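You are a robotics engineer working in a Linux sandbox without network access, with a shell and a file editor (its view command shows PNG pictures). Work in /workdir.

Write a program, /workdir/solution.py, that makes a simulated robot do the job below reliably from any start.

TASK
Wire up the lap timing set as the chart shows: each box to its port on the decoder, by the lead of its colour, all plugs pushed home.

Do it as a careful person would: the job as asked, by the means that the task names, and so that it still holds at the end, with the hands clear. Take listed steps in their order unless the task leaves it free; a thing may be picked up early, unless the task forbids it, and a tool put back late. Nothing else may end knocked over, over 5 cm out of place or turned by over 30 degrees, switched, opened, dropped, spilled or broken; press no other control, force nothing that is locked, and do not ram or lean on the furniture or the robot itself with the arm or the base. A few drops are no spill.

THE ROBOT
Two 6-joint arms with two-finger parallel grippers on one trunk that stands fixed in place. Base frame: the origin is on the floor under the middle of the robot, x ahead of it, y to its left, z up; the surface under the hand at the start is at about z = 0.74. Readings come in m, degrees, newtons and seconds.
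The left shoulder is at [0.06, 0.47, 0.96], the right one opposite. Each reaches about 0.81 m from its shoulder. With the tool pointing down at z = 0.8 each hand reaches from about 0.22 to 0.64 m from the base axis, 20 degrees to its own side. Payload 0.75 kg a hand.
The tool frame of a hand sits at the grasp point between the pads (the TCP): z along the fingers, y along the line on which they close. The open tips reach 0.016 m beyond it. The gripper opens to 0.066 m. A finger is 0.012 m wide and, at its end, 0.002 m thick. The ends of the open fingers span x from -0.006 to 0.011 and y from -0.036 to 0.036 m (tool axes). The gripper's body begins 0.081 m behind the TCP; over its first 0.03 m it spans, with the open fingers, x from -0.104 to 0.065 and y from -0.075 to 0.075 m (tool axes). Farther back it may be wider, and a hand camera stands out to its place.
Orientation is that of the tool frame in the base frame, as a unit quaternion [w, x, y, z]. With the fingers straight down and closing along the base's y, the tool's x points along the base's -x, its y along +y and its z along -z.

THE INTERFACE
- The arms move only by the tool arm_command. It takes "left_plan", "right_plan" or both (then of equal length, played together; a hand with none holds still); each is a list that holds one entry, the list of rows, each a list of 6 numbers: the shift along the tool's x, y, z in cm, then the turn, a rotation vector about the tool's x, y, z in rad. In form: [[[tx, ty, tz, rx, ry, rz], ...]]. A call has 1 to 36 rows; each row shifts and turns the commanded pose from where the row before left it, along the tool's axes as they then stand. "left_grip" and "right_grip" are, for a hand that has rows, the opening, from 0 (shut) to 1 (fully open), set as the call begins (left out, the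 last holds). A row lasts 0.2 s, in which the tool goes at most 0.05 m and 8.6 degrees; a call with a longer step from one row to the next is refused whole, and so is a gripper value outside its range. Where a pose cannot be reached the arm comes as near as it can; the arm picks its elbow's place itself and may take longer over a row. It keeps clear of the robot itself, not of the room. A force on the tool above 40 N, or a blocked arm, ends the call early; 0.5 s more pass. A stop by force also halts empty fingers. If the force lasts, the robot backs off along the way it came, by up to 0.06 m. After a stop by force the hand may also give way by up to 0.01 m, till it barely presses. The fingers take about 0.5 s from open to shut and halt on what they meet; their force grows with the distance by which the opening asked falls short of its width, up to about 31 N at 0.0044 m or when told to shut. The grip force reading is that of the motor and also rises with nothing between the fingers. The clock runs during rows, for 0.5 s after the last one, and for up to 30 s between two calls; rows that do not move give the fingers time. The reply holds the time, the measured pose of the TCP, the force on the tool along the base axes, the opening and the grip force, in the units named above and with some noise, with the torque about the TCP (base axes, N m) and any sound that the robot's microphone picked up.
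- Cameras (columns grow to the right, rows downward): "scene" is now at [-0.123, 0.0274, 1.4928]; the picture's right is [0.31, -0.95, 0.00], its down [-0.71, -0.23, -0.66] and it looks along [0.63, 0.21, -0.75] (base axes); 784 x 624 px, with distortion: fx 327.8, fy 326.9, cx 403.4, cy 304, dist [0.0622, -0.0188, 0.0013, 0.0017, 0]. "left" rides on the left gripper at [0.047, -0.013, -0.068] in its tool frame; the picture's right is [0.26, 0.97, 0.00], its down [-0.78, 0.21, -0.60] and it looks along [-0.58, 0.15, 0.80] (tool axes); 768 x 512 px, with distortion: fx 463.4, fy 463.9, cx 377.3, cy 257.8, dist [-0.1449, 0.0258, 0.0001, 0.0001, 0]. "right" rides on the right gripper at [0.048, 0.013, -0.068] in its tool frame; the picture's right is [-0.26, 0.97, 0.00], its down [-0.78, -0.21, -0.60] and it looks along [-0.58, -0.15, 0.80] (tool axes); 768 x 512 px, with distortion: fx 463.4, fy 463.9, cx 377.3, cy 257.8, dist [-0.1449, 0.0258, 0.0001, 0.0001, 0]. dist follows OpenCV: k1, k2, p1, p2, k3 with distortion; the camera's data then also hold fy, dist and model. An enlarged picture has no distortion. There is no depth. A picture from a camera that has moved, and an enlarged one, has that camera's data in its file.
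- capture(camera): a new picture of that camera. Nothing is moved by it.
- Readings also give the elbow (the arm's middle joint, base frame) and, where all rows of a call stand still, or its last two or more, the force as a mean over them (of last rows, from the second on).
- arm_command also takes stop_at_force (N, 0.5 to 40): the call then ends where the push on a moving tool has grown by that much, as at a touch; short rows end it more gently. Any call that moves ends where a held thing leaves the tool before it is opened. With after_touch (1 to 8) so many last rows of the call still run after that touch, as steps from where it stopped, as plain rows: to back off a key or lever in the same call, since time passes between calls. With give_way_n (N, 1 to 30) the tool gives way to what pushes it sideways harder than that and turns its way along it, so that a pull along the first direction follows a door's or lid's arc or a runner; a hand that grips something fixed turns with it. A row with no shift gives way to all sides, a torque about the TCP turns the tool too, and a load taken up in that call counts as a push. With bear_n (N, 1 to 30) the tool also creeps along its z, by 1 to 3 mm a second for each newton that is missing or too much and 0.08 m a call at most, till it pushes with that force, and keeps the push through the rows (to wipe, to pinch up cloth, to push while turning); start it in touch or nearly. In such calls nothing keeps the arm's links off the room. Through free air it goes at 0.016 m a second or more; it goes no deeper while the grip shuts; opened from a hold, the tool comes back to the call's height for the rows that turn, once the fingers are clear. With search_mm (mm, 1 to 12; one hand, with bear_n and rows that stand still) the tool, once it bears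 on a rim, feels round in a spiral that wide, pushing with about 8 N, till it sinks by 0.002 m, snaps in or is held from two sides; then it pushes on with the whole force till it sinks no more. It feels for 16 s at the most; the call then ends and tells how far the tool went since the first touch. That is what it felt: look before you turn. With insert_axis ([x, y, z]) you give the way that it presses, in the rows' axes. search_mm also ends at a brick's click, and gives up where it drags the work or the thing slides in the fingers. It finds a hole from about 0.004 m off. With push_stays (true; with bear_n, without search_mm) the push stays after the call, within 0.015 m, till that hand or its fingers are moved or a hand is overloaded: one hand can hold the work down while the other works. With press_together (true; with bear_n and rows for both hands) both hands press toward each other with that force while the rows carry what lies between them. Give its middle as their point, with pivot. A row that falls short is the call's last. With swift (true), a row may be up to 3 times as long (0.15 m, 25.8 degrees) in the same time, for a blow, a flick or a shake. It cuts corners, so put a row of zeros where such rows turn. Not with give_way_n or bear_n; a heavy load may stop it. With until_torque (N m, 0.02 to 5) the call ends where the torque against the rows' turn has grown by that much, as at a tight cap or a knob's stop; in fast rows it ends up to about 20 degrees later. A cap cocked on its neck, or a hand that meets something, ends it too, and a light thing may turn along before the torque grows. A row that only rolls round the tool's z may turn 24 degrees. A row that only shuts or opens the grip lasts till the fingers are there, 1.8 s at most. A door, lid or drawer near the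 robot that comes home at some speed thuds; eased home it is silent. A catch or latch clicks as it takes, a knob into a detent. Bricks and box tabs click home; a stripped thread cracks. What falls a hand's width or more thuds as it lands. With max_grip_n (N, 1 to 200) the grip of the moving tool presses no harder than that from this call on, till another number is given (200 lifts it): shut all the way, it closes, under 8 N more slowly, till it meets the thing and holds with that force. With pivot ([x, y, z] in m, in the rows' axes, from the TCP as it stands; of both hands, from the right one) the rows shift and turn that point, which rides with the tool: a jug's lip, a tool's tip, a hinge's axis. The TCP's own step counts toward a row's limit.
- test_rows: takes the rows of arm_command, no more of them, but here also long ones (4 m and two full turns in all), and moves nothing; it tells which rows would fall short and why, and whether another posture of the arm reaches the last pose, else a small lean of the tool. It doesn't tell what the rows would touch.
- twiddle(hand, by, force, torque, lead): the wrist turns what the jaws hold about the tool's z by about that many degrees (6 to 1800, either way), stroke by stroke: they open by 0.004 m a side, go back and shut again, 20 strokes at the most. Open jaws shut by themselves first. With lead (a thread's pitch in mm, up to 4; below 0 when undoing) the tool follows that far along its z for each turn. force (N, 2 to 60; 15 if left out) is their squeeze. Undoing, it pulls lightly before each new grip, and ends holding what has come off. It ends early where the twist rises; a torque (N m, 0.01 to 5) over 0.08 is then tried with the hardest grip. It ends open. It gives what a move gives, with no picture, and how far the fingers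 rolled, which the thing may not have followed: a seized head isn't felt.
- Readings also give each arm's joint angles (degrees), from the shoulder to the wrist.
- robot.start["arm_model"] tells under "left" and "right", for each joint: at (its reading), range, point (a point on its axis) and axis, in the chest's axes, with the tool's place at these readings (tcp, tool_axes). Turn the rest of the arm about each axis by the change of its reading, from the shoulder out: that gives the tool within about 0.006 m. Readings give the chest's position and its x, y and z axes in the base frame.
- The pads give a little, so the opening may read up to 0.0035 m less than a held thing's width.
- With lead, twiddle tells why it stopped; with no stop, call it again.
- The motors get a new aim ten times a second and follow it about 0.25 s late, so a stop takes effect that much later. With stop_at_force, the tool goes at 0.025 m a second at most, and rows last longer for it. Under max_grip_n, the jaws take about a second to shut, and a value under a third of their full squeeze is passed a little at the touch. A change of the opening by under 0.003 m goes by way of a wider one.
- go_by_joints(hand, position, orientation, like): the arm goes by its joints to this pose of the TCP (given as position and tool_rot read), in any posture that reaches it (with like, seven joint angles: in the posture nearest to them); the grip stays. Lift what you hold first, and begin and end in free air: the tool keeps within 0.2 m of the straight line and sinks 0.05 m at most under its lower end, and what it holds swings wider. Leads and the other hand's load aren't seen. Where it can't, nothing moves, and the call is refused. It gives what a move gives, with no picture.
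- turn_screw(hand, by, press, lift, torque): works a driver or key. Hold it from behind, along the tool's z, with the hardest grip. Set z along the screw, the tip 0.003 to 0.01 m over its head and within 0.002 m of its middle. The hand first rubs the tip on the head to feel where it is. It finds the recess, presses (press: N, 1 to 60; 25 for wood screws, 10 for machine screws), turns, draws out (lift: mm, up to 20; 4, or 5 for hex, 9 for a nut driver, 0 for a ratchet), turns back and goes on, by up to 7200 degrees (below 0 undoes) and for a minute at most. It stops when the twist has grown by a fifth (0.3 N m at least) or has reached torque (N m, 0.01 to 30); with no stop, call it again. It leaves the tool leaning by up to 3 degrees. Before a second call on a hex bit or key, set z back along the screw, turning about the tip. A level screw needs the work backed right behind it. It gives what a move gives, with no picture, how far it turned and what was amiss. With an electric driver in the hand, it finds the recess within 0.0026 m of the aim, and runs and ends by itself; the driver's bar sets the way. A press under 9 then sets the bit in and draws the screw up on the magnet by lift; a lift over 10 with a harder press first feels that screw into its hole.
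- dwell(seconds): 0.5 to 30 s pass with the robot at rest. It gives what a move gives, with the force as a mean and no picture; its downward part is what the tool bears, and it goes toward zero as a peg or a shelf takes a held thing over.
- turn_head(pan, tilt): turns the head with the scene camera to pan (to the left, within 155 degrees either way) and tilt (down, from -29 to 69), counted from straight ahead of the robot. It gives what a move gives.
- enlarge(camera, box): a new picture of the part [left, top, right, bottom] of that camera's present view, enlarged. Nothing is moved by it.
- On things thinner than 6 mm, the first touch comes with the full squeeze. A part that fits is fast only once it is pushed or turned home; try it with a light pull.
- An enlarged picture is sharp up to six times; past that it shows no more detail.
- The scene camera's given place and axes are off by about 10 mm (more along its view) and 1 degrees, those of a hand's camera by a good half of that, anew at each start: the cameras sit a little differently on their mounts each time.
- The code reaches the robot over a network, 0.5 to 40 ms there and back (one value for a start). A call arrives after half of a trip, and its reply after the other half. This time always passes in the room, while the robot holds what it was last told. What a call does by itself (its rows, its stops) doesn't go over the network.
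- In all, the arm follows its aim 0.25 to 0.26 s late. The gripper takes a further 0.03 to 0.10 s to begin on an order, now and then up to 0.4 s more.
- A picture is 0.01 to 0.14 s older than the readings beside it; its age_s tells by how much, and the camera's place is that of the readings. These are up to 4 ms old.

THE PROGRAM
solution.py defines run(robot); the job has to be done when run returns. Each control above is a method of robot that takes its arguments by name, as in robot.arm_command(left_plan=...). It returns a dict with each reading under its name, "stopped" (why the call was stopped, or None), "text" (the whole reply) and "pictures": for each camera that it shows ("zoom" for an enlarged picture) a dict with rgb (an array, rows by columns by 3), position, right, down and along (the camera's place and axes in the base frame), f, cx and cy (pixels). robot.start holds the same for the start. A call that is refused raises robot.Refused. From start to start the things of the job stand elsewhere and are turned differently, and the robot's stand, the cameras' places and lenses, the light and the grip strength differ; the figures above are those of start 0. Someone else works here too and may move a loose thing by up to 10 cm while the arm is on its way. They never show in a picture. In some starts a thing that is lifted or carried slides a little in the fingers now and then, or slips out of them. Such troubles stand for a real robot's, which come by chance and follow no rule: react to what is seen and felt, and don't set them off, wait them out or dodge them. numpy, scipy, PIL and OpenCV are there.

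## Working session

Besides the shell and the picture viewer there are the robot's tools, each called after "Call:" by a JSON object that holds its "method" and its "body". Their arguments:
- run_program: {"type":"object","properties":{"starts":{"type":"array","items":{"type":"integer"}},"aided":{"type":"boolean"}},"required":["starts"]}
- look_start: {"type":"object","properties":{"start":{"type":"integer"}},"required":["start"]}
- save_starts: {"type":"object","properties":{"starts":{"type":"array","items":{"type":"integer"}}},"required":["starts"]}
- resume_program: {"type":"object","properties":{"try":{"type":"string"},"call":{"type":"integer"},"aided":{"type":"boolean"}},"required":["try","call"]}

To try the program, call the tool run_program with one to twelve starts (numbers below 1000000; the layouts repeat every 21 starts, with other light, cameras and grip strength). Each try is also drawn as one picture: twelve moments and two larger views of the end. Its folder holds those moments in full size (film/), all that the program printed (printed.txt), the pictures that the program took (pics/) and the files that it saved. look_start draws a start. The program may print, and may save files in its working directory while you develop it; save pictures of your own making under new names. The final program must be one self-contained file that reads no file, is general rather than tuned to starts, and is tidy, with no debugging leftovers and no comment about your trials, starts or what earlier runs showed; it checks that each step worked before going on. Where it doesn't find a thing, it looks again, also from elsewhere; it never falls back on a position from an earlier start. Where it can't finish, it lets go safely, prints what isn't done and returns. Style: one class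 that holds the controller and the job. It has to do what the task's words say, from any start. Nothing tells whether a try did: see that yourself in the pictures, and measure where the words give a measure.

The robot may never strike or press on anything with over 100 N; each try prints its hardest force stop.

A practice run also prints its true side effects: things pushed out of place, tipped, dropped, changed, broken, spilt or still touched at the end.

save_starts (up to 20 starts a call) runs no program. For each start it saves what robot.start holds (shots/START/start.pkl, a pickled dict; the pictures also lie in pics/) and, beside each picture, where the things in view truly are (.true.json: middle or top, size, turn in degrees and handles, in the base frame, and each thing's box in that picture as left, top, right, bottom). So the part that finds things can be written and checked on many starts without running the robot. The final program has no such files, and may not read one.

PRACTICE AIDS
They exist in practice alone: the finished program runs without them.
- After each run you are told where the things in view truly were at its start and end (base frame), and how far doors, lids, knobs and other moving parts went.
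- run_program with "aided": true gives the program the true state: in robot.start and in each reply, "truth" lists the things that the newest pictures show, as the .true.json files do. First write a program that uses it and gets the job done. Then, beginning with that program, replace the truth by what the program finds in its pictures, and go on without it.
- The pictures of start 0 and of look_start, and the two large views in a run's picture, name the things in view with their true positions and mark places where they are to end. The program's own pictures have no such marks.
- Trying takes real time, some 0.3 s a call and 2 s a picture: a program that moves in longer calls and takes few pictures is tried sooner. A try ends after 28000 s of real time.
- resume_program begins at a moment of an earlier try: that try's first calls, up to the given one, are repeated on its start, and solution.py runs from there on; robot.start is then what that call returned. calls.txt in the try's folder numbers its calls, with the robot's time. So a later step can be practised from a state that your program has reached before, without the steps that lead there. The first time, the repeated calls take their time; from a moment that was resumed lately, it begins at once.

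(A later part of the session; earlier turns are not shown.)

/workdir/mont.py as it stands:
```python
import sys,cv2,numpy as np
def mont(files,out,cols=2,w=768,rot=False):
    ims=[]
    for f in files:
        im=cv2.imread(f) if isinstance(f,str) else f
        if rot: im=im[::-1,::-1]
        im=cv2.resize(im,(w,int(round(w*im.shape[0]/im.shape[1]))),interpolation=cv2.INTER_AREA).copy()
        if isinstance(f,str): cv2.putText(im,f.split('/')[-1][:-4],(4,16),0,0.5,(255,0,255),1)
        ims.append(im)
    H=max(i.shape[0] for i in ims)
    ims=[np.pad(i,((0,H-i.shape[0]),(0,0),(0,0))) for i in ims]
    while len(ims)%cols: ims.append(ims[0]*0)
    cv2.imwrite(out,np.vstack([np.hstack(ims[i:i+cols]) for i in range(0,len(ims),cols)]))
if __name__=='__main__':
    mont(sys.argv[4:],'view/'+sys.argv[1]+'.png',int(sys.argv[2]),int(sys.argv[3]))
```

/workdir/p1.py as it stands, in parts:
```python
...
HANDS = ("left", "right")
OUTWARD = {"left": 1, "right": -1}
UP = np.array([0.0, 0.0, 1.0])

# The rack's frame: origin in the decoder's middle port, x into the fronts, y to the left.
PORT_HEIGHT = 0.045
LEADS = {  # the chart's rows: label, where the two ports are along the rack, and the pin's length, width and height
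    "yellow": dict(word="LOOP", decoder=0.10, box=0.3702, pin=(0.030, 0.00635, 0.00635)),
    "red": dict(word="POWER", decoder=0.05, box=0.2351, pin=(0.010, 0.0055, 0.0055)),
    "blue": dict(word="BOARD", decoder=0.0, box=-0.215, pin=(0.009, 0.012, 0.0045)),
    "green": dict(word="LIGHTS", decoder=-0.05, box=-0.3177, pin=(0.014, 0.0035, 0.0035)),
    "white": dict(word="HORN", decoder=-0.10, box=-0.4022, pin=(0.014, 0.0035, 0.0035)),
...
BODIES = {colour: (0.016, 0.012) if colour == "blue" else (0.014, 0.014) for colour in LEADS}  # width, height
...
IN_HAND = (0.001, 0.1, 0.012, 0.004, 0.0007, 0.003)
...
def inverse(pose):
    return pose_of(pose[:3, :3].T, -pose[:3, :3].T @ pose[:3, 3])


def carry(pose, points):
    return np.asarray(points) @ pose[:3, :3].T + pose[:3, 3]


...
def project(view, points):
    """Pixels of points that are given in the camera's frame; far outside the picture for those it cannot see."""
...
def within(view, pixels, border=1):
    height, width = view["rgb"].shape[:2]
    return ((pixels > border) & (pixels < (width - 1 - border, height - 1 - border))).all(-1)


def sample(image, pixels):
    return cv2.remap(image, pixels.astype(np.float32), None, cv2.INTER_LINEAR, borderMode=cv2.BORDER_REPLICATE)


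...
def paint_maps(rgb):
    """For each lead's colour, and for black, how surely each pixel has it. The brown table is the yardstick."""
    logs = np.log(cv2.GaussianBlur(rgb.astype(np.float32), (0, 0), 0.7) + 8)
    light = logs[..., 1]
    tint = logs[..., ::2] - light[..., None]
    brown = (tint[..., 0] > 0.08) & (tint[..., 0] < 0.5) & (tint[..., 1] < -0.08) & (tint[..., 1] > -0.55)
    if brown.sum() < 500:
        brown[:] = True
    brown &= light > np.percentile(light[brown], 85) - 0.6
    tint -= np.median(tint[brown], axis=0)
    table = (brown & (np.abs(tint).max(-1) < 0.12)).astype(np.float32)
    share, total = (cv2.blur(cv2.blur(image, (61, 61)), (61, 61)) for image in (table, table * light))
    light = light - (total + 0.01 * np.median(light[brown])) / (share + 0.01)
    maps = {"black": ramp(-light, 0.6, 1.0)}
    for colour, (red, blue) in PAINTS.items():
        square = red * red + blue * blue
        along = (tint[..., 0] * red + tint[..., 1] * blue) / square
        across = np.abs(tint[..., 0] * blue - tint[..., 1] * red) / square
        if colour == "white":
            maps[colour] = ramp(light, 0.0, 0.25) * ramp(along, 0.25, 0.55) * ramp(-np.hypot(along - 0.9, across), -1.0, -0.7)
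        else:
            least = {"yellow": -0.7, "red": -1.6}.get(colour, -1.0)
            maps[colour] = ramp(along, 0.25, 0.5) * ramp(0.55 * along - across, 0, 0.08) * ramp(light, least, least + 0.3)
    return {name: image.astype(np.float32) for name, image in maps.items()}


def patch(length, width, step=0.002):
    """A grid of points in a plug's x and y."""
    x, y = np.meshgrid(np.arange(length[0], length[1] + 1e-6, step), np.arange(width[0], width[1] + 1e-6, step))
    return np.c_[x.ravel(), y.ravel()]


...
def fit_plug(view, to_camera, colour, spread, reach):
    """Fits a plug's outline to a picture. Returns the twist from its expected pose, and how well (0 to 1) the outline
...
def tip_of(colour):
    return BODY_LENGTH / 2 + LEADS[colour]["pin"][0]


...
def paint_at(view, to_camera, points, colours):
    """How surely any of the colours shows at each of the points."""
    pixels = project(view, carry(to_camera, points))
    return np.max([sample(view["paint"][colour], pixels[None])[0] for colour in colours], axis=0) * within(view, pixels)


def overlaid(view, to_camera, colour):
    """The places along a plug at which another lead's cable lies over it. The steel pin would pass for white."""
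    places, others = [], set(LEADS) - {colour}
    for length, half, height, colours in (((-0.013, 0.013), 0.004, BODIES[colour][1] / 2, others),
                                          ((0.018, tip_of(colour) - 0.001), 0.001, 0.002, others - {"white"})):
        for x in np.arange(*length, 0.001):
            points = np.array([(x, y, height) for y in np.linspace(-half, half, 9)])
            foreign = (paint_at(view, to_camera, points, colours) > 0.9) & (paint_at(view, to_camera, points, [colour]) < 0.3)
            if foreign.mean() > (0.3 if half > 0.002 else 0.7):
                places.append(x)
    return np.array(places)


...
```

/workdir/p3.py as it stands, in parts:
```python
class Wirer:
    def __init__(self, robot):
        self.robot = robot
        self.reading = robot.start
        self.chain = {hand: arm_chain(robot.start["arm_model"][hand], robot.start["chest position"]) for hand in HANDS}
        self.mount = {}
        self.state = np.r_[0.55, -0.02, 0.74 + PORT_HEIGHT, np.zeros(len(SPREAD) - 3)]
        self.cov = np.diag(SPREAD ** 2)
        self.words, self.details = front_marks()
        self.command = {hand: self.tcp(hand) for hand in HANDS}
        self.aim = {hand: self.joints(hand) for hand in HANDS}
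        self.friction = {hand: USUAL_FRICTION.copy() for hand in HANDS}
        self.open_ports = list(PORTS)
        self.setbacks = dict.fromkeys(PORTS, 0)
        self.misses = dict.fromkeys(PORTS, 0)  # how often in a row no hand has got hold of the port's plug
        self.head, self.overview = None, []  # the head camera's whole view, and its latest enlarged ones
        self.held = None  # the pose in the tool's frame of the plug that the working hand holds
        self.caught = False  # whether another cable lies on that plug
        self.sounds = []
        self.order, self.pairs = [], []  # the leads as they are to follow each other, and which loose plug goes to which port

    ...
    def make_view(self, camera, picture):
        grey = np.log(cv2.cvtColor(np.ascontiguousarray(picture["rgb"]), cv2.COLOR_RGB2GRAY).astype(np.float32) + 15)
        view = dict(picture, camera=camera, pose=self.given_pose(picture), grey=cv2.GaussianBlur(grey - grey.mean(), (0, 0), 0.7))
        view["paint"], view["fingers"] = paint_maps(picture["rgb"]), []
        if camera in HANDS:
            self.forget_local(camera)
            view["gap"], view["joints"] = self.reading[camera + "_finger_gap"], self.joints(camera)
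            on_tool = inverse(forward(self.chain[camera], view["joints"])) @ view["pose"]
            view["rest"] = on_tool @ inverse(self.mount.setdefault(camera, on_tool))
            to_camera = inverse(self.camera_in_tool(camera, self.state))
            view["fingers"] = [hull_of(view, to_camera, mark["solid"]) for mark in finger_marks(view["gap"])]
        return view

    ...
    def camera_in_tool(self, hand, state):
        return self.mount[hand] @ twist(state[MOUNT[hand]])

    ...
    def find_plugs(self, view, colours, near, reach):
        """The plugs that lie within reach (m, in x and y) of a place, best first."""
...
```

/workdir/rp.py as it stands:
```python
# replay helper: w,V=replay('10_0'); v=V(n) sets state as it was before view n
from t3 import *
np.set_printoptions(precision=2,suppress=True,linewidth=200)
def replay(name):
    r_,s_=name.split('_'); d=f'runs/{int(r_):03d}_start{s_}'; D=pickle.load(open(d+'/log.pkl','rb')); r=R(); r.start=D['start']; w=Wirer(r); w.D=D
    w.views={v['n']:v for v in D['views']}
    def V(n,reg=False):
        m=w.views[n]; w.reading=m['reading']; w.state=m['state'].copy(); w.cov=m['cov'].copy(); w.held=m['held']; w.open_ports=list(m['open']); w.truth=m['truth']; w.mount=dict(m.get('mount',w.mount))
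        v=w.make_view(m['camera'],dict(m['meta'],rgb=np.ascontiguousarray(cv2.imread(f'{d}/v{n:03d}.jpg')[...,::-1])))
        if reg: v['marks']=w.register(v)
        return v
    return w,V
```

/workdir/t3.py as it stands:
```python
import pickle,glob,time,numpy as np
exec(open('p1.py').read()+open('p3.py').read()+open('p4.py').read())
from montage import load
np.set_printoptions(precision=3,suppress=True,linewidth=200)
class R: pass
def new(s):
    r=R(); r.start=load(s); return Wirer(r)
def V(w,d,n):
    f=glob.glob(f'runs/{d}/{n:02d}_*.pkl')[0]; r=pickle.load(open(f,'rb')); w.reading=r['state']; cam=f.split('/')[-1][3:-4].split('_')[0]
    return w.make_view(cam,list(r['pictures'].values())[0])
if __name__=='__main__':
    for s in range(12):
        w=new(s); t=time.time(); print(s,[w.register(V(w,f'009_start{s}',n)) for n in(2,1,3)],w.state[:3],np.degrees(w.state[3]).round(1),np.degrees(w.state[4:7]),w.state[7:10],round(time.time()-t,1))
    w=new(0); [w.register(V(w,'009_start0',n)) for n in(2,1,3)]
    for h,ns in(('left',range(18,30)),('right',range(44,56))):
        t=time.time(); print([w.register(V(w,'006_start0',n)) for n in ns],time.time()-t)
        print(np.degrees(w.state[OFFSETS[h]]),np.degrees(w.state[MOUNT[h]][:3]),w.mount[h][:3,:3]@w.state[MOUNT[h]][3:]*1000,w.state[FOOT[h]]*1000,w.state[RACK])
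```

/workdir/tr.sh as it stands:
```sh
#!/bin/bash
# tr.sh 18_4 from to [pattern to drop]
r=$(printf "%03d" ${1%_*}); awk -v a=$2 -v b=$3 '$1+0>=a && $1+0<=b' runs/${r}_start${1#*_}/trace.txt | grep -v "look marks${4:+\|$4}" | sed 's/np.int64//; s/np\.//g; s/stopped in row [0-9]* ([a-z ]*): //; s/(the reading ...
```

View /workdir/view/a.png

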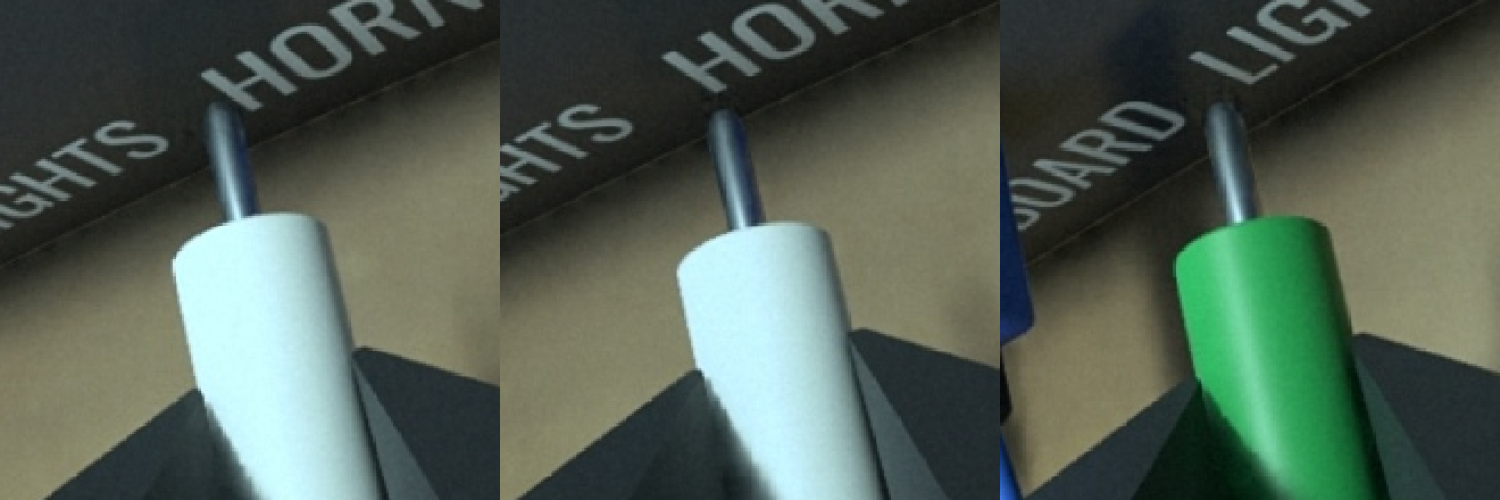

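```bash
cd /workdir && sed -n 283,292p p1.py; cat > k30.py <<'E'
import sys
from rp import *
from mont import mont
ims=[]
COL=dict(yellow=(0,255,255),red=(0,0,255),blue=(255,80,0),green=(0,255,0),white=(255,255,255),black=(50,50,50))
for a in sys.argv[1:]:
    name,n=a.split(':'); w,V=replay(name); v=V(int(n))
    p=sum(v['paint'][c][...,None]*np.array(b) for c,b in COL.items()).clip(0,255).astype(np.uint8)
    ims+=[np.ascontiguousarray(v['rgb'][...,::-1]),p]
    logs = np.log(cv2.GaussianBlur(v['rgb'].astype(np.float32), (0, 0), 0.7) + 8); t=logs[...,[0,2]]-logs[...,[1]]
    if v['camera'] in HANDS and w.held is not None:
        q=project(v,carry(inverse(w.camera_in_tool(v['camera'],w.state))@w.held,[(0.005,0,0.007),(0.022,0,0.002),(0.012,-0.02,0)])).astype(int)
        print(a,[(v['rgb'][y,x],t[y,x]) for x,y in q])
mont(ims,'view/a.png',4,390)
E
python3 k30.py 27_109:170 27_109:172 27_109:193 27_109:824
```

```text
def ramp(values, low, high):
    return np.clip((values - low) / (high - low), 0, 1)


def paint_maps(rgb):
    """For each lead's colour, and for black, how surely each pixel has it. The brown table is the yardstick."""
    logs = np.log(cv2.GaussianBlur(rgb.astype(np.float32), (0, 0), 0.7) + 8)
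    light = logs[..., 1]
    tint = logs[..., ::2] - light[..., None]
27_109:170 [(array([206, 254, 254], dtype=uint8), array([-0.2,  0. ], dtype=float32)), (array([147, 178, 196], dtype=uint8), array([-0.19,  0.09], dtype=float32)), (array([135, 139, 116], dtype=uint8), array([-0.03, -0.17], dtype=float32))]
27_109:172 [(array([205, 253, 255], dtype=uint8), array([-0.21,  0.01], dtype=float32)), (array([ 94, 121, 132], dtype=uint8), array([-0.22,  0.08], dtype=float32)), (array([129, 127, 102], dtype=uint8), array([ 0.01, -0.2 ], dtype=float32))]
27_109:193 [(array([203, 250, 255], dtype=uint8), array([-0.2 ,  0.02], dtype=float32)), (array([125, 154, 162], dtype=uint8), array([-0.2 ,  0.05], dtype=float32)), (array([126, 126, 100], dtype=uint8), array([ 0.  , -0.22], dtype=float32))]
27_109:824 [(array([ 68, 182, 113], dtype=uint8), array([-0.9 , -0.45], dtype=float32)), (array([117, 147, 155], dtype=uint8), array([-0.21,  0.05], dtype=float32)), (array([132, 135, 108], dtype=uint8), array([-0.02, -0.21], dtype=float32))]
```

View /workdir/view/a.png

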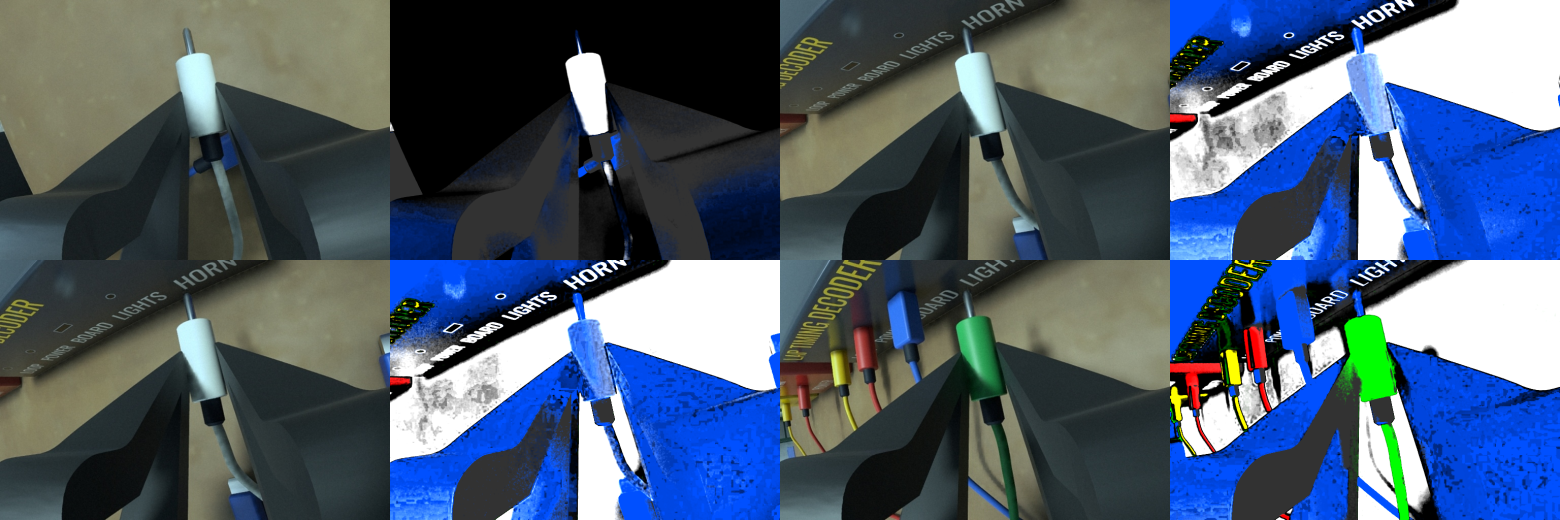

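```bash
cd /workdir && sed -n 293,300p p1.py; cat > k31.py <<'E'
import sys,glob
from rp import *
def tint_of(w,v):
    pts=np.insert(patch((0.27,0.43),(-0.45,0.45),0.005),2,0.74,axis=1)
    px=project(v,carry(inverse(v['pose']),pts)); px=px[within(v,px)]
    if len(px)<20: return None
    logs=np.log(sample(v['rgb'],px[None])[0]+8.0); logs=logs[logs[:,1]>np.percentile(logs[:,1],80)-0.4]
    return np.median(logs[:,::2]-logs[:,1:2],axis=0)
for name in sys.argv[1:]:
    w,V=replay(name); out=''
    for cam in ('scene','left','right'):
        ns=[n for n,m in sorted(w.views.items()) if m['camera']==cam]
        T=[t for n in [ns[0]]+ns[1::max(1,len(ns)//8)] if (t:=tint_of(w,V(n))) is not None]; T=np.array(T)
        out+=' | %s %s dev %s'%(cam[0],T[0],np.percentile(np.abs(T[1:]-T[0]),80,axis=0))
    print(name,out)
E
python3 k31.py 27_100 27_101 27_102 27_103 27_104 27_105 27_106 27_107 27_108 27_109 27_111 25_13 25_14 25_15 25_16 25_17
```

```text
    brown = (tint[..., 0] > 0.08) & (tint[..., 0] < 0.5) & (tint[..., 1] < -0.08) & (tint[..., 1] > -0.55)
    if brown.sum() < 500:
        brown[:] = True
    brown &= light > np.percentile(light[brown], 85) - 0.6
    tint -= np.median(tint[brown], axis=0)
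    table = (brown & (np.abs(tint).max(-1) < 0.12)).astype(np.float32)
    share, total = (cv2.blur(cv2.blur(image, (61, 61)), (61, 61)) for image in (table, table * light))
    light = light - (total + 0.01 * np.median(light[brown])) / (share + 0.01)
27_100  | s [ 0.22 -0.33] dev [0.   0.02] | l [ 0.12 -0.24] dev [0.01 0.02] | r [ 0.18 -0.27] dev [0.01 0.02]
27_101  | s [ 0.26 -0.35] dev [0.01 0.02] | l [ 0.24 -0.29] dev [0.01 0.02] | r [ 0.21 -0.3 ] dev [0.01 0.02]
27_102  | s [ 0.24 -0.3 ] dev [0.01 0.02] | l [ 0.14 -0.23] dev [0.12 0.17] | r [ 0.23 -0.27] dev [0.06 0.07]
27_103  | s [ 0.29 -0.31] dev [0.01 0.02] | l [ 0.25 -0.28] dev [0.08 0.1 ] | r [ 0.18 -0.23] dev [0.01 0.03]
27_104  | s [ 0.24 -0.27] dev [0.02 0.02] | l [ 0.19 -0.23] dev [0.02 0.03] | r [ 0.17 -0.22] dev [0.01 0.02]
27_105  | s [ 0.28 -0.34] dev [0.01 0.01] | l [ 0.2  -0.28] dev [0.01 0.02] | r [ 0.21 -0.28] dev [0.06 0.03]
27_106  | s [ 0.24 -0.31] dev [0.02 0.02] | l [ 0.23 -0.28] dev [0.05 0.07] | r [ 0.21 -0.29] dev [0.05 0.06]
27_107  | s [ 0.18 -0.27] dev [0.01 0.01] | l [ 0.2  -0.36] dev [0.01 0.02] | r [ 0.24 -0.29] dev [0.01 0.02]
27_108  | s [ 0.25 -0.25] dev [0.02 0.02] | l [ 0.23 -0.23] dev [0.01 0.03] | r [ 0.2  -0.22] dev [0.01 0.03]
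27_109  | s [ 0.23 -0.33] dev [0.01 0.01] | l [ 0.29 -0.35] dev [0.02 0.05] | r [-0.01 -0.18] dev [0.12 0.15]
27_111  | s [ 0.19 -0.25] dev [0.01 0.02] | l [ 0.22 -0.26] dev [0.03 0.03] | r [ 0.16 -0.25] dev [0.01 0.02]
25_13  | s [ 0.24 -0.29] dev [0.   0.01] | l [ 0.22 -0.28] dev [0.03 0.09] | r [ 0.24 -0.28] dev [0.02 0.03]
25_14  | s [ 0.22 -0.27] dev [0.01 0.03] | l [ 0.23 -0.24] dev [0.02 0.03] | r [ 0.23 -0.25] dev [0.1  0.12]
25_15  | s [ 0.23 -0.31] dev [0.01 0.01] | l [ 0.23 -0.28] dev [0.01 0.01] | r [ 0.26 -0.31] dev [0.01 0.01]
25_16  | s [ 0.22 -0.25] dev [0.02 0.03] | l [ 0.13 -0.18] dev [0.02 0.05] | r [ 0.19 -0.2 ] dev [0.04 0.06]
25_17  | s [ 0.24 -0.31] dev [0.01 0.02] | l [ 0.22 -0.3 ] dev [0.01 0.02] | r [ 0.22 -0.28] dev [0.07 0.06]
```

```bash
cd /workdir && mkdir -p old/r27 && cp p1.py p3.py p4.py old/r27/ && python3 - <<'E'
s=open('p1.py').read()
old=s[s.index('def paint_maps(rgb):'):s.index('    maps = {"black"')]
new='''def table_tint(view):
    """log(red / green) and log(blue / green) of the table, as the camera of this view renders them."""
    pixels = project(view, carry(inverse(view["pose"]), np.insert(patch((0.27, 0.43), (-0.45, 0.45), 0.005), 2, TABLE, axis=1)))
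    logs = np.log(sample(view["rgb"], pixels[None, within(view, pixels)])[0] + 8.0)
    logs = logs[logs[:, 1] > np.percentile(logs[:, 1], 80) - 0.4]
    return np.median(logs[:, ::2] - logs[:, 1:2], axis=0)


def paint_maps(rgb, yardstick):
    """For each lead's colour, and for black, how surely each pixel has it. The yardstick is the table's tint."""
    logs = np.log(cv2.GaussianBlur(rgb.astype(np.float32), (0, 0), 0.7) + 8)
    light = logs[..., 1]
    tint = logs[..., ::2] - light[..., None] - np.float32(yardstick)
    strangeness = np.abs(tint).max(-1)
    table = strangeness <= max(0.12, np.percentile(strangeness, 0.5))
    table &= light > np.percentile(light[table], 85) - 0.6
    share, total = (cv2.blur(cv2.blur(np.float32(image), (61, 61)), (61, 61)) for image in (table, table * light))
    light = light - (total + 0.01 * np.median(light[table])) / (share + 0.01)
'''
s=s.replace(old,new)
s=s.replace('UP = np.array([0.0, 0.0, 1.0])\n','UP = np.array([0.0, 0.0, 1.0])\nTABLE = 0.74\n')
old=s[s.index('    for length, half, height, colours in'):s.index('    return np.array(places)')]
new='''    for length, half, height, colours, share in (((-0.013, 0.013), 0.004, BODIES[colour][1] / 2, others, 0.3),
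                                                 ((0.018, tip_of(colour) - 0.001), 0.0025, 0.002, others - {"white"}, 0.7)):
        for x in np.arange(*length, 0.001):
            points = np.array([(x, y, height) for y in np.linspace(-half, half, 9)])
            foreign = (paint_at(view, to_camera, points, colours) > 0.9) & (paint_at(view, to_camera, points, [colour]) < 0.3)
            if foreign.mean() > share:
                places.append(x)
'''
s=s.replace(old,new)
open('p1.py','w').write(s)
s=open('p3.py').read()
s=s.replace("0.74 + PORT_HEIGHT","TABLE + PORT_HEIGHT")
s=s.replace("        self.mount = {}\n","        self.mount, self.tint = {}, {}  # of each camera: its given pose on the tool, and the table's colour in its pictures\n")
s=s.replace('''        view["paint"], view["fingers"] = paint_maps(picture["rgb"]), []
''','''        if camera not in self.tint:
            self.tint[camera] = table_tint(view)
        view["paint"], view["fingers"] = paint_maps(picture["rgb"], self.tint[camera]), []
''')
open('p3.py','w').write(s)
s=open('rp.py').read()
s=s.replace("    return w,V","    if hasattr(w,'tint'):\n        for c in ('scene',)+HANDS:\n            V(min(n for n,m in w.views.items() if m['camera']==c))\n    return w,V")
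open('rp.py','w').write(s)
E
cat > k32.py <<'E'
# regression old vs new paint: plugs found in surveys, held quality, overlays
import sys,pickle
from rp import *
O={}; exec(open('old/r27/p1.py').read(),O)
for name in sys.argv[1:]:
    w,V=replay(name); dq=[]; notes=[]; ds=[]
    for n,m in sorted(w.views.items()):
        if m['camera'] in HANDS and m['held'] is not None:
            v=V(n); o=dict(v,paint=O['paint_maps'](v['rgb'])); tc=inverse(w.camera_in_tool(m['camera'],w.state))@w.held
            pts=np.array([(x,0,.007) for x in(-.005,0,.005,.01)]); c=max(LEADS,key=lambda c:paint_at(v,tc,pts,[c]).mean())
            a,b=[fit_plug(x,tc,c,IN_HAND,20) for x in(o,v)]; dq.append(b[1]-a[1]); ds.append(np.abs(a[0]-b[0])[3:].max()*1000)
            pa,pb=O['overlaid'](o,tc,c),overlaid(v,tc,c)
            if (len(pa)>1)!=(len(pb)>1) and name!='27_109' or len(pb)>1: notes.append('%d%s:%d>%d'%(n,c[0],len(pa),len(pb)))
        elif m['camera']=='scene' and n>50 and n%3==0 and n<330:
            v=V(n); o=dict(v,paint=O['paint_maps'](v['rgb'])); mid=carry(v['pose'],np.array([0,0,.9])); 
            A,B=[w.find_plugs(x,list(LEADS),(0.38,0),(0.18,0.55)) for x in(o,v)]
            A,B=[[p for p in X if p['score']>.9] for X in (A,B)]
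            if len(A)!=len(B): notes.append('S%d:%d>%d'%(n,len(A),len(B)))
    print(name,'dq',np.percentile(dq,[0,50,100]),'ds',np.percentile(ds,[50,90,100]),' '.join(notes),flush=True)
E
(python3 k32.py 27_109 27_100 27_101 27_102 27_103 27_104 25_13 25_14 > view/r1.txt 2>&1 & python3 k32.py 27_105 27_106 27_107 27_108 27_111 25_16 25_17 20_10 > view/r2.txt 2>&1; wait); cat view/r1.txt view/r2.txt
```

```text
27_109 dq [-0.13  0.03  0.31] ds [0.27 3.44 6.92] 
27_100 dq [-0.11 -0.    0.29] ds [0.07 0.74 3.08] 167b:21>22 169w:10>10 188w:16>16 210w:21>21
27_101 dq [-0.08  0.02  0.1 ] ds [0.07 0.46 1.34] 
27_102 dq [-0.06  0.    0.04] ds [0.04 0.3  0.47] 
27_103 dq [-0.23 -0.    0.08] ds [0.1  0.41 2.63] 
27_104 dq [-0.04  0.    0.17] ds [0.04 0.18 1.76] 
25_13 dq [-0.08 -0.    0.07] ds [0.05 0.54 2.39] 
25_14 dq [-0.15  0.    0.07] ds [0.06 0.41 1.91] 
27_105 dq [-0.07 -0.02  0.08] ds [0.16 0.53 1.14] 
27_106 dq [-0.02  0.01  0.1 ] ds [0.04 0.35 0.54] 
27_107 dq [-0.17  0.01  0.17] ds [0.06 0.91 2.61] 
27_108 dq [-0.1  -0.01  0.04] ds [0.04 0.54 1.72] S114:4>5 S150:4>5 S219:4>5
27_111 dq [-0.05 -0.    0.13] ds [0.05 0.23 0.42] 
25_16 dq [-0.15  0.    0.2 ] ds [0.06 0.32 1.6 ] 166w:4>4 168w:4>4 428b:5>4
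25_17 dq [-0.06  0.02  0.1 ] ds [0.14 1.75 2.15] 
20_10 dq [-0.11  0.01  0.11] ds [0.15 0.83 5.93] 480y:4>4
```

```bash
cd /workdir; ./tr.sh 27_105 141 240 'drive|SURVEY|press|look' | cut -c1-130; ./tr.sh 27_105 155 166 'SURVEY|look' | cut -c1-120
```

```text
141 SURVEY [38, 11, 14] r(383,428,19|1.4) r(397,366,15|1.4) y(476,198,-12|1.4) y(457,138,-15|1.4) b(456,44,8|1.4) w(412,-20,88|1.3
141 SURVEY [38, 11, 14] r(383,428,19|1.4) r(397,366,15|1.4) y(476,198,-12|1.4) y(457,138,-15|1.4) b(456,44,8|1.4) w(412,-20,88|1.3
141 ORDER wgbry gd:0.2
141 JOB ('white', 'decoder') right [412. -20.9] 88
142 drive r [413 -34 844] err [-5.4 -0.4 -6.8] rot 1.0 q [41 36 91 55 37 97] F [0.1, -0.5, 6.6] 
143 spot [412.4 -22.8 745.2] yaw 93 pitch 2 TRUTH err [ 5.3 -1.8 -1.7] yaw 93 tilt 90
144 drive r [415 -35 794] err [3.9 1.3 0.6] rot 0.6 q [40 43 88 60 38 86] F [-12.6, -9.8, 5.5] 
145 spot [412.6 -22.5 745.1] yaw 93 pitch 1 TRUTH err [ 5.5 -1.5 -1.9] yaw 93 tilt 90
146 drive r [416 -35 773] err [1.1 0.2 0.9] rot 0.3 q [40 45 88 63 37 82] F [2.5, 2.2, 4.8] 
147 drive r [416 -34 759] err [-1. -1.2 -1.3] rot 0.5 q [40 47 88 64 37 80] F [-10.8, -10.1, 7.3] 
148 grip 0.0 0.0123
149 drive r [414 -35 797] err [-0.1 0.1 -0.5] rot 0.4 q [40 42 89 60 38 86] F [12.8, 10.8, -9.4] 
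150 held True [-0. -0.5] [0.4 0.3 0. ] tilt 40 pitch 0 gap 0.0123 TRUTH err [ 3.3 -1. -1.7] yaw 93 tilt 90
151 drive r [469 -56 803] err [ 0.3 -1.5 -0.2] rot 0.5 q [ 52 40 93 111 -20 124] F [-9.6, -10.1, 6.8] 
152 held True [2.4 2.6] [ 2.2 1. -2.3] tilt 42 pitch -1 gap 0.0123 TRUTH err [ 7. 1.2 -3.6] yaw 1 tilt 90
153 drive r [482 -59 791] err [-0.4 0.2 -0.3] rot 0.5 q [ 51 43 91 108 -22 129] F [-8.2, -12.3, 6.3] 
154 drive r [487 -59 793] err [-1. 0.6 -1.4] rot 0.5 q [ 51 43 90 108 -22 128] F [-9.7, -11.4, 6.1] 
155 drive r [489 -59 793] err [-0.1 -0.5 -0.7] rot 0.3 q [ 51 43 89 108 -22 128] F [-4.9, -6.2, 5.9] 
156 press [ 0. -1.2 0.3] (3, 0, 0) -> [ 2.4 -2.9 1.1] F [-9.3, -11.1, 6.3]
157 press [ 3.4 -1.7 0.3] (6, 1.8, 0) -> [ 3.1 -1.6 1.3] F [-15.5, -13.1, 7.4]
158 press [ 4.1 -0.4 0.3] (6, 1.8, 0) -> [3.2 0.4 0.4] F [-16.4, -15.6, 7.6]
159 press [4.2 1.6 0.3] (6, 1.8, 0) -> [3.2 3.1 0.3] F [-13.9, -13.3, 5.1]
160 press [4.2 4.3 0.3] (6, 1.8, 0) -> [3.4 6.2 0.6] F [-16.8, -15.4, 6.9]
160 FEEL h 0.3 roll 20 None
161 drive r [466 -57 803] err [ 0.1 1. -0.7] rot 0.3 q [ 53 40 93 106 -23 132] F [11.0, 13.2, -10.3] 
162 held True [4.2 1.1] [ 0.5 0.3 -0.5] tilt 47 pitch -3 gap 0.0123 TRUTH err [ 8. 1.5 -3.8] yaw -2 tilt 92
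163 drive r [480 -59 789] err [-1. -0.5 0.3] rot 0.5 q [ 53 43 91 98 -26 140] F [-7.8, -11.8, 6.6] 
164 drive r [484 -61 790] err [-1.1 1.6 -0.8] rot 0.2 q [ 53 44 91 98 -26 140] F [-9.3, -11.0, 6.1] 
165 drive r [486 -60 788] err [0.7 0.8 0.6] rot 0.3 q [ 52 44 90 99 -26 139] F [-9.9, -12.0, 5.2] 
166 press [ 0. -1.2 0.3] (3, 0, 0) -> [ 2.5 -3.6 1.7] F [-9.7, -11.5, 6.2]
167 press [ 3.5 -2.4 0.3] (6, 1.8, 0) -> [ 4.6 -2.6 1.8] F [-16.1, -14.1, 7.5]
168 press [ 5.6 -1.2 0.3] (6, 1.8, 0) -> [4.4 0.2 0.8] F [-19.1, -17.5, 8.0]
169 press [5.4 1.4 0.3] (6, 1.8, 0) -> [4.5 4.7 0.6] F [-17.1, -15.3, 7.2]
169 FEEL h 0.3 roll 20 None
170 drive r [464 -58 801] err [0.4 2.3 1.1] rot 0.5 q [ 55 41 93 99 -27 140] F [10.4, 12.6, -7.9] 
171 held True [ 0. -0.3] [ 0.1 -0. -0.1] tilt 47 pitch -0 gap 0.0123 TRUTH err [ 8.2 1.4 -3. ] yaw -3 tilt 95
172 drive r [480 -59 787] err [-0.9 -0.1 -0.4] rot 0.2 q [ 53 44 91 97 -26 142] F [-9.9, -12.3, 6.4] 
173 drive r [483 -59 786] err [ 0.4 -0.7 0.7] rot 0.3 q [ 53 44 91 98 -26 141] F [-9.7, -12.1, 6.3] 
174 drive r [486 -59 786] err [ 1.2 0.1 -0. ] rot 0.2 q [ 52 45 90 98 -26 140] F [-10.1, -11.4, 7.1] 
175 press [ 0. -1.2 -2. ] (3, 0, 0) -> [ 2.7 -3. -0.3] F [-9.6, -10.5, 5.6]
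176 press [ 3.7 -1.8 -2. ] (6, 1.8, 0) -> [ 4.3 -1.7 -0.1] F [-12.9, -9.6, 6.8]
177 press [ 5.3 -0.5 -2. ] (6, 1.8, 0) -> [ 4.3 0.3 -0.8] F [-16.4, -15.4, 7.7]
178 press [ 5.3 1.5 -2. ] (6, 1.8, 0) -> [ 4.5 2.5 -1.1] F [-14.3, -14.7, 6.8]
179 press [ 5.5 3.7 -2. ] (6, 1.8, 0) -> [ 4.5 4.6 -2. ] F [-14.3, -13.3, 7.2]
179 FEEL h -2.0 roll 20 None
180 press [ 2.5 4.6 -2. ] (-6, 0, 0) -> [-4.4 9.4 -5.7] F [10.0, 11.6, -10.0]
181 drive r [464 -58 801] err [-1. 1.3 -0.3] rot 0.5 q [ 55 41 94 98 -27 141] F [10.5, 12.8, -9.4] 
182 held True [1.1 0.3] [-0.1 -0.2 0. ] tilt 48 pitch -1 gap 0.0123 TRUTH err [ 7.9 0.8 -3.5] yaw -3 tilt 95
183 drive r [480 -59 791] err [-1. 0.6 -0.6] rot 0.5 q [ 53 44 91 97 -27 141] F [-9.8, -11.9, 6.3] 
184 drive r [484 -60 792] err [-0.8 1.1 -0.5] rot 0.3 q [ 53 44 91 97 -27 141] F [-9.6, -12.1, 5.4] 
185 drive r [487 -59 792] err [ 0.2 -0.4 -0.3] rot 0.3 q [ 53 44 90 98 -27 141] F [-8.7, -12.0, 6.1] 
186 press [ 0. -1.2 2.5] (3, 0, 0) -> [ 3.2 -3.8 4.5] F [-6.1, -7.7, 6.1]
187 press [ 4.2 -2.6 2.5] (6, 1.8, 0) -> [ 4.3 -2.7 4.6] F [-15.3, -12.9, 7.0]
188 press [ 5.3 -1.4 2.5] (6, 1.8, 0) -> [4.5 0.5 3.6] F [-14.7, -11.5, 7.6]
189 press [5.5 1.7 2.5] (6, 1.8, 0) -> [4.6 3.6 3.3] F [-16.4, -15.1, 6.4]
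189 FEEL h 2.5 roll 20 None
190 press [2.6 3.6 3.3] (-6, 0, 0) -> [-3.7 7.1 0. ] F [10.2, 12.1, -9.6]
191 drive r [464 -58 800] err [-0.8 0.7 0. ] rot 0.5 q [ 55 41 94 96 -28 144] F [10.4, 12.4, -9.9] 
192 held True [-0. -0.4] [ 0.4 0.1 -0.1] tilt 48 pitch -0 gap 0.0123 TRUTH err [ 8.4 0.9 -2.8] yaw -3 tilt 96
193 drive r [480 -60 784] err [-1.2 -1. 0. ] rot 0.4 q [ 53 44 92 95 -27 144] F [-10.6, -10.7, 7.2] 
194 drive r [483 -59 785] err [-0.8 0.2 -1. ] rot 0.1 q [ 53 45 91 95 -27 144] F [-10.2, -11.1, 7.0] 
195 drive r [485 -59 784] err [ 0.8 -0.5 0.2] rot 0.4 q [ 53 45 90 95 -27 143] F [-9.8, -10.8, 6.5] 
196 press [ 0. -1.2 -3.5] (3, 0, 0) -> [ 3. -3.4 -2.4] F [-10.5, -11.4, 6.7]
197 press [ 4. -2.2 -3.5] (6, 1.8, 0) -> [ 4.7 -2.1 -2.1] F [-16.0, -13.6, 7.2]
198 press [ 5.7 -0.9 -3.5] (6, 1.8, 0) -> [ 5. 0.1 -3. ] F [-19.2, -16.7, 8.6]
199 press [ 6. 1.3 -3.5] (6, 1.8, 0) -> [ 5.4 3.9 -3.2] F [-14.3, -12.1, 4.5]
199 FEEL h -3.5 roll 20 None
200 press [ 3.4 3.9 -3.2] (-6, 0, 0) -> [-2.2 10. -4.1] F [10.5, 10.0, -10.2]
201 drive r [464 -58 800] err [0.4 2.7 0.8] rot 0.4 q [ 55 41 94 97 -28 143] F [9.9, 12.1, -10.7] 
202 held True [1.1 0.7] [-0.1 0. 0. ] tilt 49 pitch -1 gap 0.0123 TRUTH err [ 8.2 1.4 -3.3] yaw -3 tilt 96
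203 drive r [480 -59 792] err [0.6 0.7 0.4] rot 0.3 q [ 54 44 91 96 -29 143] F [-9.3, -12.6, 5.6] 
204 drive r [483 -59 793] err [-0.6 -0.6 -1.1] rot 0.3 q [ 53 44 91 96 -29 143] F [-8.7, -11.7, 5.3] 
205 drive r [486 -58 792] err [-0.2 -0.8 0.4] rot 0.4 q [ 53 44 90 97 -29 142] F [-9.5, -11.9, 5.5] 
206 press [ 0. -1.2 4. ] (3, 0, 0) -> [ 3.3 -3.5 4.9] F [-10.4, -11.4, 6.2]
207 press [ 4.3 -2.3 4. ] (6, 1.8, 0) -> [ 4.9 -2.4 5. ] F [-15.5, -12.5, 6.5]
208 press [ 5.9 -1.1 4. ] (6, 1.8, 0) -> [ 5. -1.7 4.3] F [-19.2, -15.2, 8.4]
209 press [6. 0.1 4. ] (6, 1.8, 0) -> [5. 0.3 3.7] F [-16.4, -15.6, 7.4]
210 press [6. 1.5 4. ] (6, 1.8, 0) -> [5.1 0.5 3.6] F [-16.5, -15.6, 7.1]
210 FEEL h 4.0 roll 20 4.9
211 press [6.1 0.5 3.6] (9, 0, 0) -> [5.2 0.5 3.5] F [-21.1, -15.1, 7.8]
212 press [6.2 0.5 3.5] ((12), 0, 0) -> [5.5 1.1 3.1] F [-21.8, -10.3, 7.8]
213 press [6.5 1.1 3.1] ((15), 0, 0) -> [5.6 1.2 3. ] F [-27.5, -13.5, 7.8]
214 press [5.6 1.2 3. ] (0, 0, 0) -> [5.1 1.5 3. ] F [-1.4, -0.3, 1.5]
214 PUSH False [5.1 1.5 3. ]
215 press [3.1 1.5 3. ] (-6, 0, 0) -> [-2.4 4.6 -0.2] F [10.0, 12.1, -9.6]
216 drive r [463 -58 799] err [-0.1 -0.5 -1. ] rot 0.2 q [ 55 42 94 96 -30 145] F [10.5, 13.2, -10.2] 
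216 PRINT white lead, decoder end: the plug does not go into its port
216 SPOT [453.9 -81.9] 0
217 drive r [409 -83 786] err [ 0.4 -0.8 1.8] rot 0.2 q [ 60 39 95 124 -41 111] F [1.6, 4.7, 5.3] 
218 drive r [439 -84 764] err [-1.8 -2.6 -2.9] rot 0.7 q [ 57 45 90 123 -39 110] F [-8.4, -11.3, 5.8] 
219 drive r [440 -83 757] err [-0.7 -0.5 -1. ] rot 0.3 q [ 57 46 90 122 -38 111] F [-8.6, -10.8, 5.9] 
220 grip 0.027 0.0274
221 drive r [421 -81 789] err [0.4 2.3 0.4] rot 0.6 q [ 59 40 93 124 -40 109] F [9.3, 12.0, -9.4] 
222 drive r [ 340 -470 1000] err [0.7 1.6 6.4] rot 1.8 q [ 16 -36 142 147 -43 55] F [11.4, 4.4, 3.1] 
226 SURVEY [37, 11, 14] r(383,427,19|1.4) r(397,365,15|1.4) y(476,198,-12|1.4) y(457,137,-15|1.4) b(456,43,8|1.4) w(454,-82,28|1.3
226 SURVEY [37, 11, 14] r(383,427,19|1.4) r(397,365,15|1.4) y(476,198,-12|1.4) y(457,137,-15|1.4) b(456,43,8|1.4) w(454,-82,28|1.3
226 ORDER wgbry gd:0.2
226 JOB ('white', 'decoder') right [454. -82.4] 28
227 drive r [447 -88 840] err [-0.5 -4.2 -6.5] rot 1.0 q [ 49 30 103 128 -16 73] F [-7.9, -8.5, 6.4] 
228 spot [449.4 -83.7 744.9] yaw 23 pitch -0 TRUTH err [ 4.3 -0.9 -3.1] yaw 23 tilt 86
229 drive r [441 -90 788] err [-0.2 1.3 -1.2] rot 0.4 q [ 51 36 102 108 -17 99] F [-6.2, -10.2, 6.3] 
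230 spot [449.4 -84.5 746.3] yaw 23 pitch -6 TRUTH err [ 4.2 -1.7 -1.9] yaw 23 tilt 86
231 drive r [442 -89 770] err [ 0.8 -2.2 -0.5] rot 0.4 q [ 50 39 100 121 -16 85] F [-7.1, -9.0, 6.7] 
232 drive r [441 -89 769] err [0.2 0.9 0.2] rot 0.3 q [ 50 39 100 122 -17 84] F [-7.4, -11.6, 5.8] 
233 drive r [442 -89 756] err [ 0.3 -0.8 -0.9] rot 0.3 q [ 50 41 99 118 -16 88] F [-7.9, -9.1, 8.0] 
234 grip 0.0 0.0123
235 drive r [444 -90 795] err [-0.4 0.8 -1.3] rot 0.4 q [ 50 35 100 132 -18 74] F [8.4, 9.8, -10.0] 
236 held True [ 0. -0.1] [ 1.4 0.7 -0.6] tilt 40 pitch -5 gap 0.0123 TRUTH err [ 5.2 -0.1 -1.3] yaw 24 tilt 86
237 drive r [469 -56 802] err [-0.3 -2.1 -1. ] rot 0.4 q [ 51 40 93 112 -20 124] F [-8.5, -9.4, 7.5] 
238 held True [0.8 2. ] [ 0.6 0.4 -1.1] tilt 41 pitch -0 gap 0.0123 TRUTH err [ 6.1 -0. -2.1] yaw 0 tilt 91
239 drive r [484 -58 791] err [-0.3 0.4 0.2] rot 0.2 q [ 51 43 90 112 -21 124] F [-10.0, -12.1, 6.0] 
240 drive r [488 -58 791] err [-0.3 -0.3 -0.8] rot 0.1 q [ 50 43 89 112 -21 124] F [-10.7, -11.4, 5.7] 
155 drive r [489 -59 793] err [-0.1 -0.5 -0.7] rot 0.3 q [ 51 43 89 108 -22 128] F [-4.9, -6.2, 5.9] 
156 press [ 0. -1.2 0.3] (3, 0, 0) -> [ 2.4 -2.9 1.1] F [-9.3, -11.1, 6.3]
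157 press [ 3.4 -1.7 0.3] (6, 1.8, 0) -> [ 3.1 -1.6 1.3] F [-15.5, -13.1, 7.4]
158 press [ 4.1 -0.4 0.3] (6, 1.8, 0) -> [3.2 0.4 0.4] F [-16.4, -15.6, 7.6]
159 press [4.2 1.6 0.3] (6, 1.8, 0) -> [3.2 3.1 0.3] F [-13.9, -13.3, 5.1]
160 press [4.2 4.3 0.3] (6, 1.8, 0) -> [3.4 6.2 0.6] F [-16.8, -15.4, 6.9]
160 FEEL h 0.3 roll 20 None
161 drive r [466 -57 803] err [ 0.1 1. -0.7] rot 0.3 q [ 53 40 93 106 -23 132] F [11.0, 13.2, -10.3] 
162 held True [4.2 1.1] [ 0.5 0.3 -0.5] tilt 47 pitch -3 gap 0.0123 TRUTH err [ 8. 1.5 -3.8] yaw -2 tilt 92
163 drive r [480 -59 789] err [-1. -0.5 0.3] rot 0.5 q [ 53 43 91 98 -26 140] F [-7.8, -11.8, 6.6] 
164 drive r [484 -61 790] err [-1.1 1.6 -0.8] rot 0.2 q [ 53 44 91 98 -26 140] F [-9.3, -11.0, 6.1] 
165 drive r [486 -60 788] err [0.7 0.8 0.6] rot 0.3 q [ 52 44 90 99 -26 139] F [-9.9, -12.0, 5.2] 
166 press [ 0. -1.2 0.3] (3, 0, 0) -> [ 2.5 -3.6 1.7] F [-9.7, -11.5, 6.2]
```

```bash
cd /workdir && ./tr.sh 27_103 139 172 'SURVEY|look' | cut -c1-135
```

```text
139 SURVEY [34, 11, 14] r(435,285,-12|1.4) r(413,225,-15|1.4) y(398,174,15|1.4) y(417,112,15|1.4) w(354,-70,84|1.3) b(383,-74,28|1.2) b
139 SURVEY [34, 11, 14] r(435,285,-12|1.4) r(413,225,-15|1.4) y(398,174,15|1.4) y(417,112,15|1.4) w(354,-70,84|1.3) b(383,-74,28|1.2) b
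139 ORDER wbyrg bd:0.1 gd:0.2
139 JOB ('white', 'decoder') right [354.8 -70.5] 84
140 drive r [353 -82 840] err [ 0.4 -2.3 -7.1] rot 0.8 q [ 43 25 113 69 27 77] F [1.2, 0.4, 4.2] 
141 spot [354.4 -70.8 745.6] yaw 80 pitch 0 TRUTH err [-0.3 0.2 -2.4] yaw 84 tilt 84
142 drive r [351 -83 790] err [1. 0.4 0.7] rot 0.3 q [ 44 30 115 89 22 59] F [1.8, 1.3, 4.6] 
143 spot [354.3 -70.9 746.7] yaw 81 pitch -7 TRUTH err [-0.5 0. -1.6] yaw 84 tilt 84
144 drive r [352 -81 772] err [0.3 1.9 0.7] rot 0.5 q [ 46 33 110 67 20 80] F [-6.9, -9.1, 5.7] 
145 drive r [353 -82 772] err [ 2.9 -0.3 0.8] rot 0.3 q [ 45 33 110 66 20 81] F [5.8, 6.2, -7.0] 
146 drive r [353 -82 772] err [-2.8 0.2 -1.1] rot 0.6 q [ 46 33 111 66 20 81] F [8.5, 6.9, -8.0] 
147 drive r [352 -81 758] err [-1. 4.3 4.7] rot 0.9 q [ 46 35 110 72 19 76] F [-7.4, -8.0, 11.3] 
148 drive r [351 -82 758] err [0.2 4.2 4.5] rot 1.0 q [ 46 35 110 72 20 75] F [-0.2, 6.0, 7.5] 
149 drive r [352 -82 758] err [-0.4 3.9 4.5] rot 1.0 q [ 46 35 110 71 20 76] F [-2.7, 3.8, 10.1] 
150 drive r [352 -82 758] err [-0.8 3.1 4.1] rot 0.9 q [ 46 35 110 72 20 75] F [-5.1, 2.8, 13.0] 
151 grip 0.0 0.0119
152 drive r [354 -80 801] err [ 0.2 -4.4 -8.1] rot 1.1 q [ 45 30 111 58 21 91] F [6.6, 5.7, -8.8] 
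153 held True [-2.8 2.4] [0.4 0. 0. ] tilt 38 pitch -5 gap 0.0119 TRUTH err [0.1 1.4 0.1] yaw 83 tilt 88
154 drive r [ 411 -100 811] err [ 2.1 -7.7 -8.7] rot 1.4 q [ 58 36 98 125 -41 100] F [-7.3, -10.4, 4.7] 
155 held True [-0. 0.7] [0.2 0. 0. ] tilt 38 pitch -1 gap 0.0119 TRUTH err [-1.1 0.6 -0.2] yaw 0 tilt 92
156 drive r [ 427 -101 799] err [-0.5 -0.8 -1.7] rot 0.4 q [ 57 38 96 125 -41 99] F [-8.2, -9.9, 5.3] 
157 drive r [ 431 -101 800] err [-0.4 0.1 -0. ] rot 0.1 q [ 57 38 95 125 -41 99] F [-6.8, -9.7, 4.1] 
158 drive r [ 433 -100 799] err [-1.2 0.5 -0.9] rot 0.3 q [ 57 38 94 125 -41 99] F [-7.3, -10.9, 4.4] 
159 press [ 0. -1.2 0.3] (3, 0, 0) -> [ 0.2 -1.4 0.8] F [-10.7, -9.8, 3.3]
160 press [ 1.2 -0.2 0.3] (6, 1.8, 0) -> [1.6 0.7 0.1] F [-12.8, -13.2, 3.8]
160 FEEL h 0.3 roll 0 0.2
161 press [2.6 0.7 0.1] (9, 0, 0) -> [4.3 0.4 1.2] F [-12.0, -7.5, 2.3]
162 press [5.3 0.4 1.2] ((9), 0, 0) -> [7.1 0.4 2.5] F [-11.0, -8.9, 2.6]
163 press [8.1 0.4 2.5] ((9), 0, 0) -> [8. 0.3 2.3] F [-15.8, -15.1, 3.7]
164 press [9. 0.3 2.3] ((9), 0, 0) -> [8.7 0.8 2.2] F [-17.9, -12.9, 4.1]
165 press [9.7 0.8 2.2] ((9), 0, 0) -> [8.9 0.8 2.2] F [-18.5, -13.6, 4.3]
166 press [9.9 0.8 2.2] ((12), 0, 0) -> [9.4 0.9 1.9] F [-18.9, -12.8, 4.8]
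167 press [10.4 0.9 1.9] ((12), 0, 0) -> [9.7 0.9 2. ] F [-18.8, -8.4, 4.7]
168 press [10.7 0.9 2. ] ((15), 0, 0) -> [10.2 1.2 1.7] F [-26.3, -16.4, 4.6]
169 press [11.2 1.2 1.7] ((18), 0, 0) -> [10.7 1.5 1.4] F [-29.4, -18.3, 5.0]
170 press [11.7 1.5 1.4] ((18), 0, 0) -> [10.8 1.7 1.3] F [-27.9, -16.6, 4.5]
171 press [11.8 1.7 1.3] ((21), 0, 0) -> [12.3 1.7 0.8] F [-31.0, -20.4, 4.7]
172 TROUBLE the force on the tool passed its limit at 40 N 
172 press [13.3 1.7 0.8] ((21), 0, 0) -> [12.6 2. 0.6] F [-0.3, 0.9, 1.4]
```

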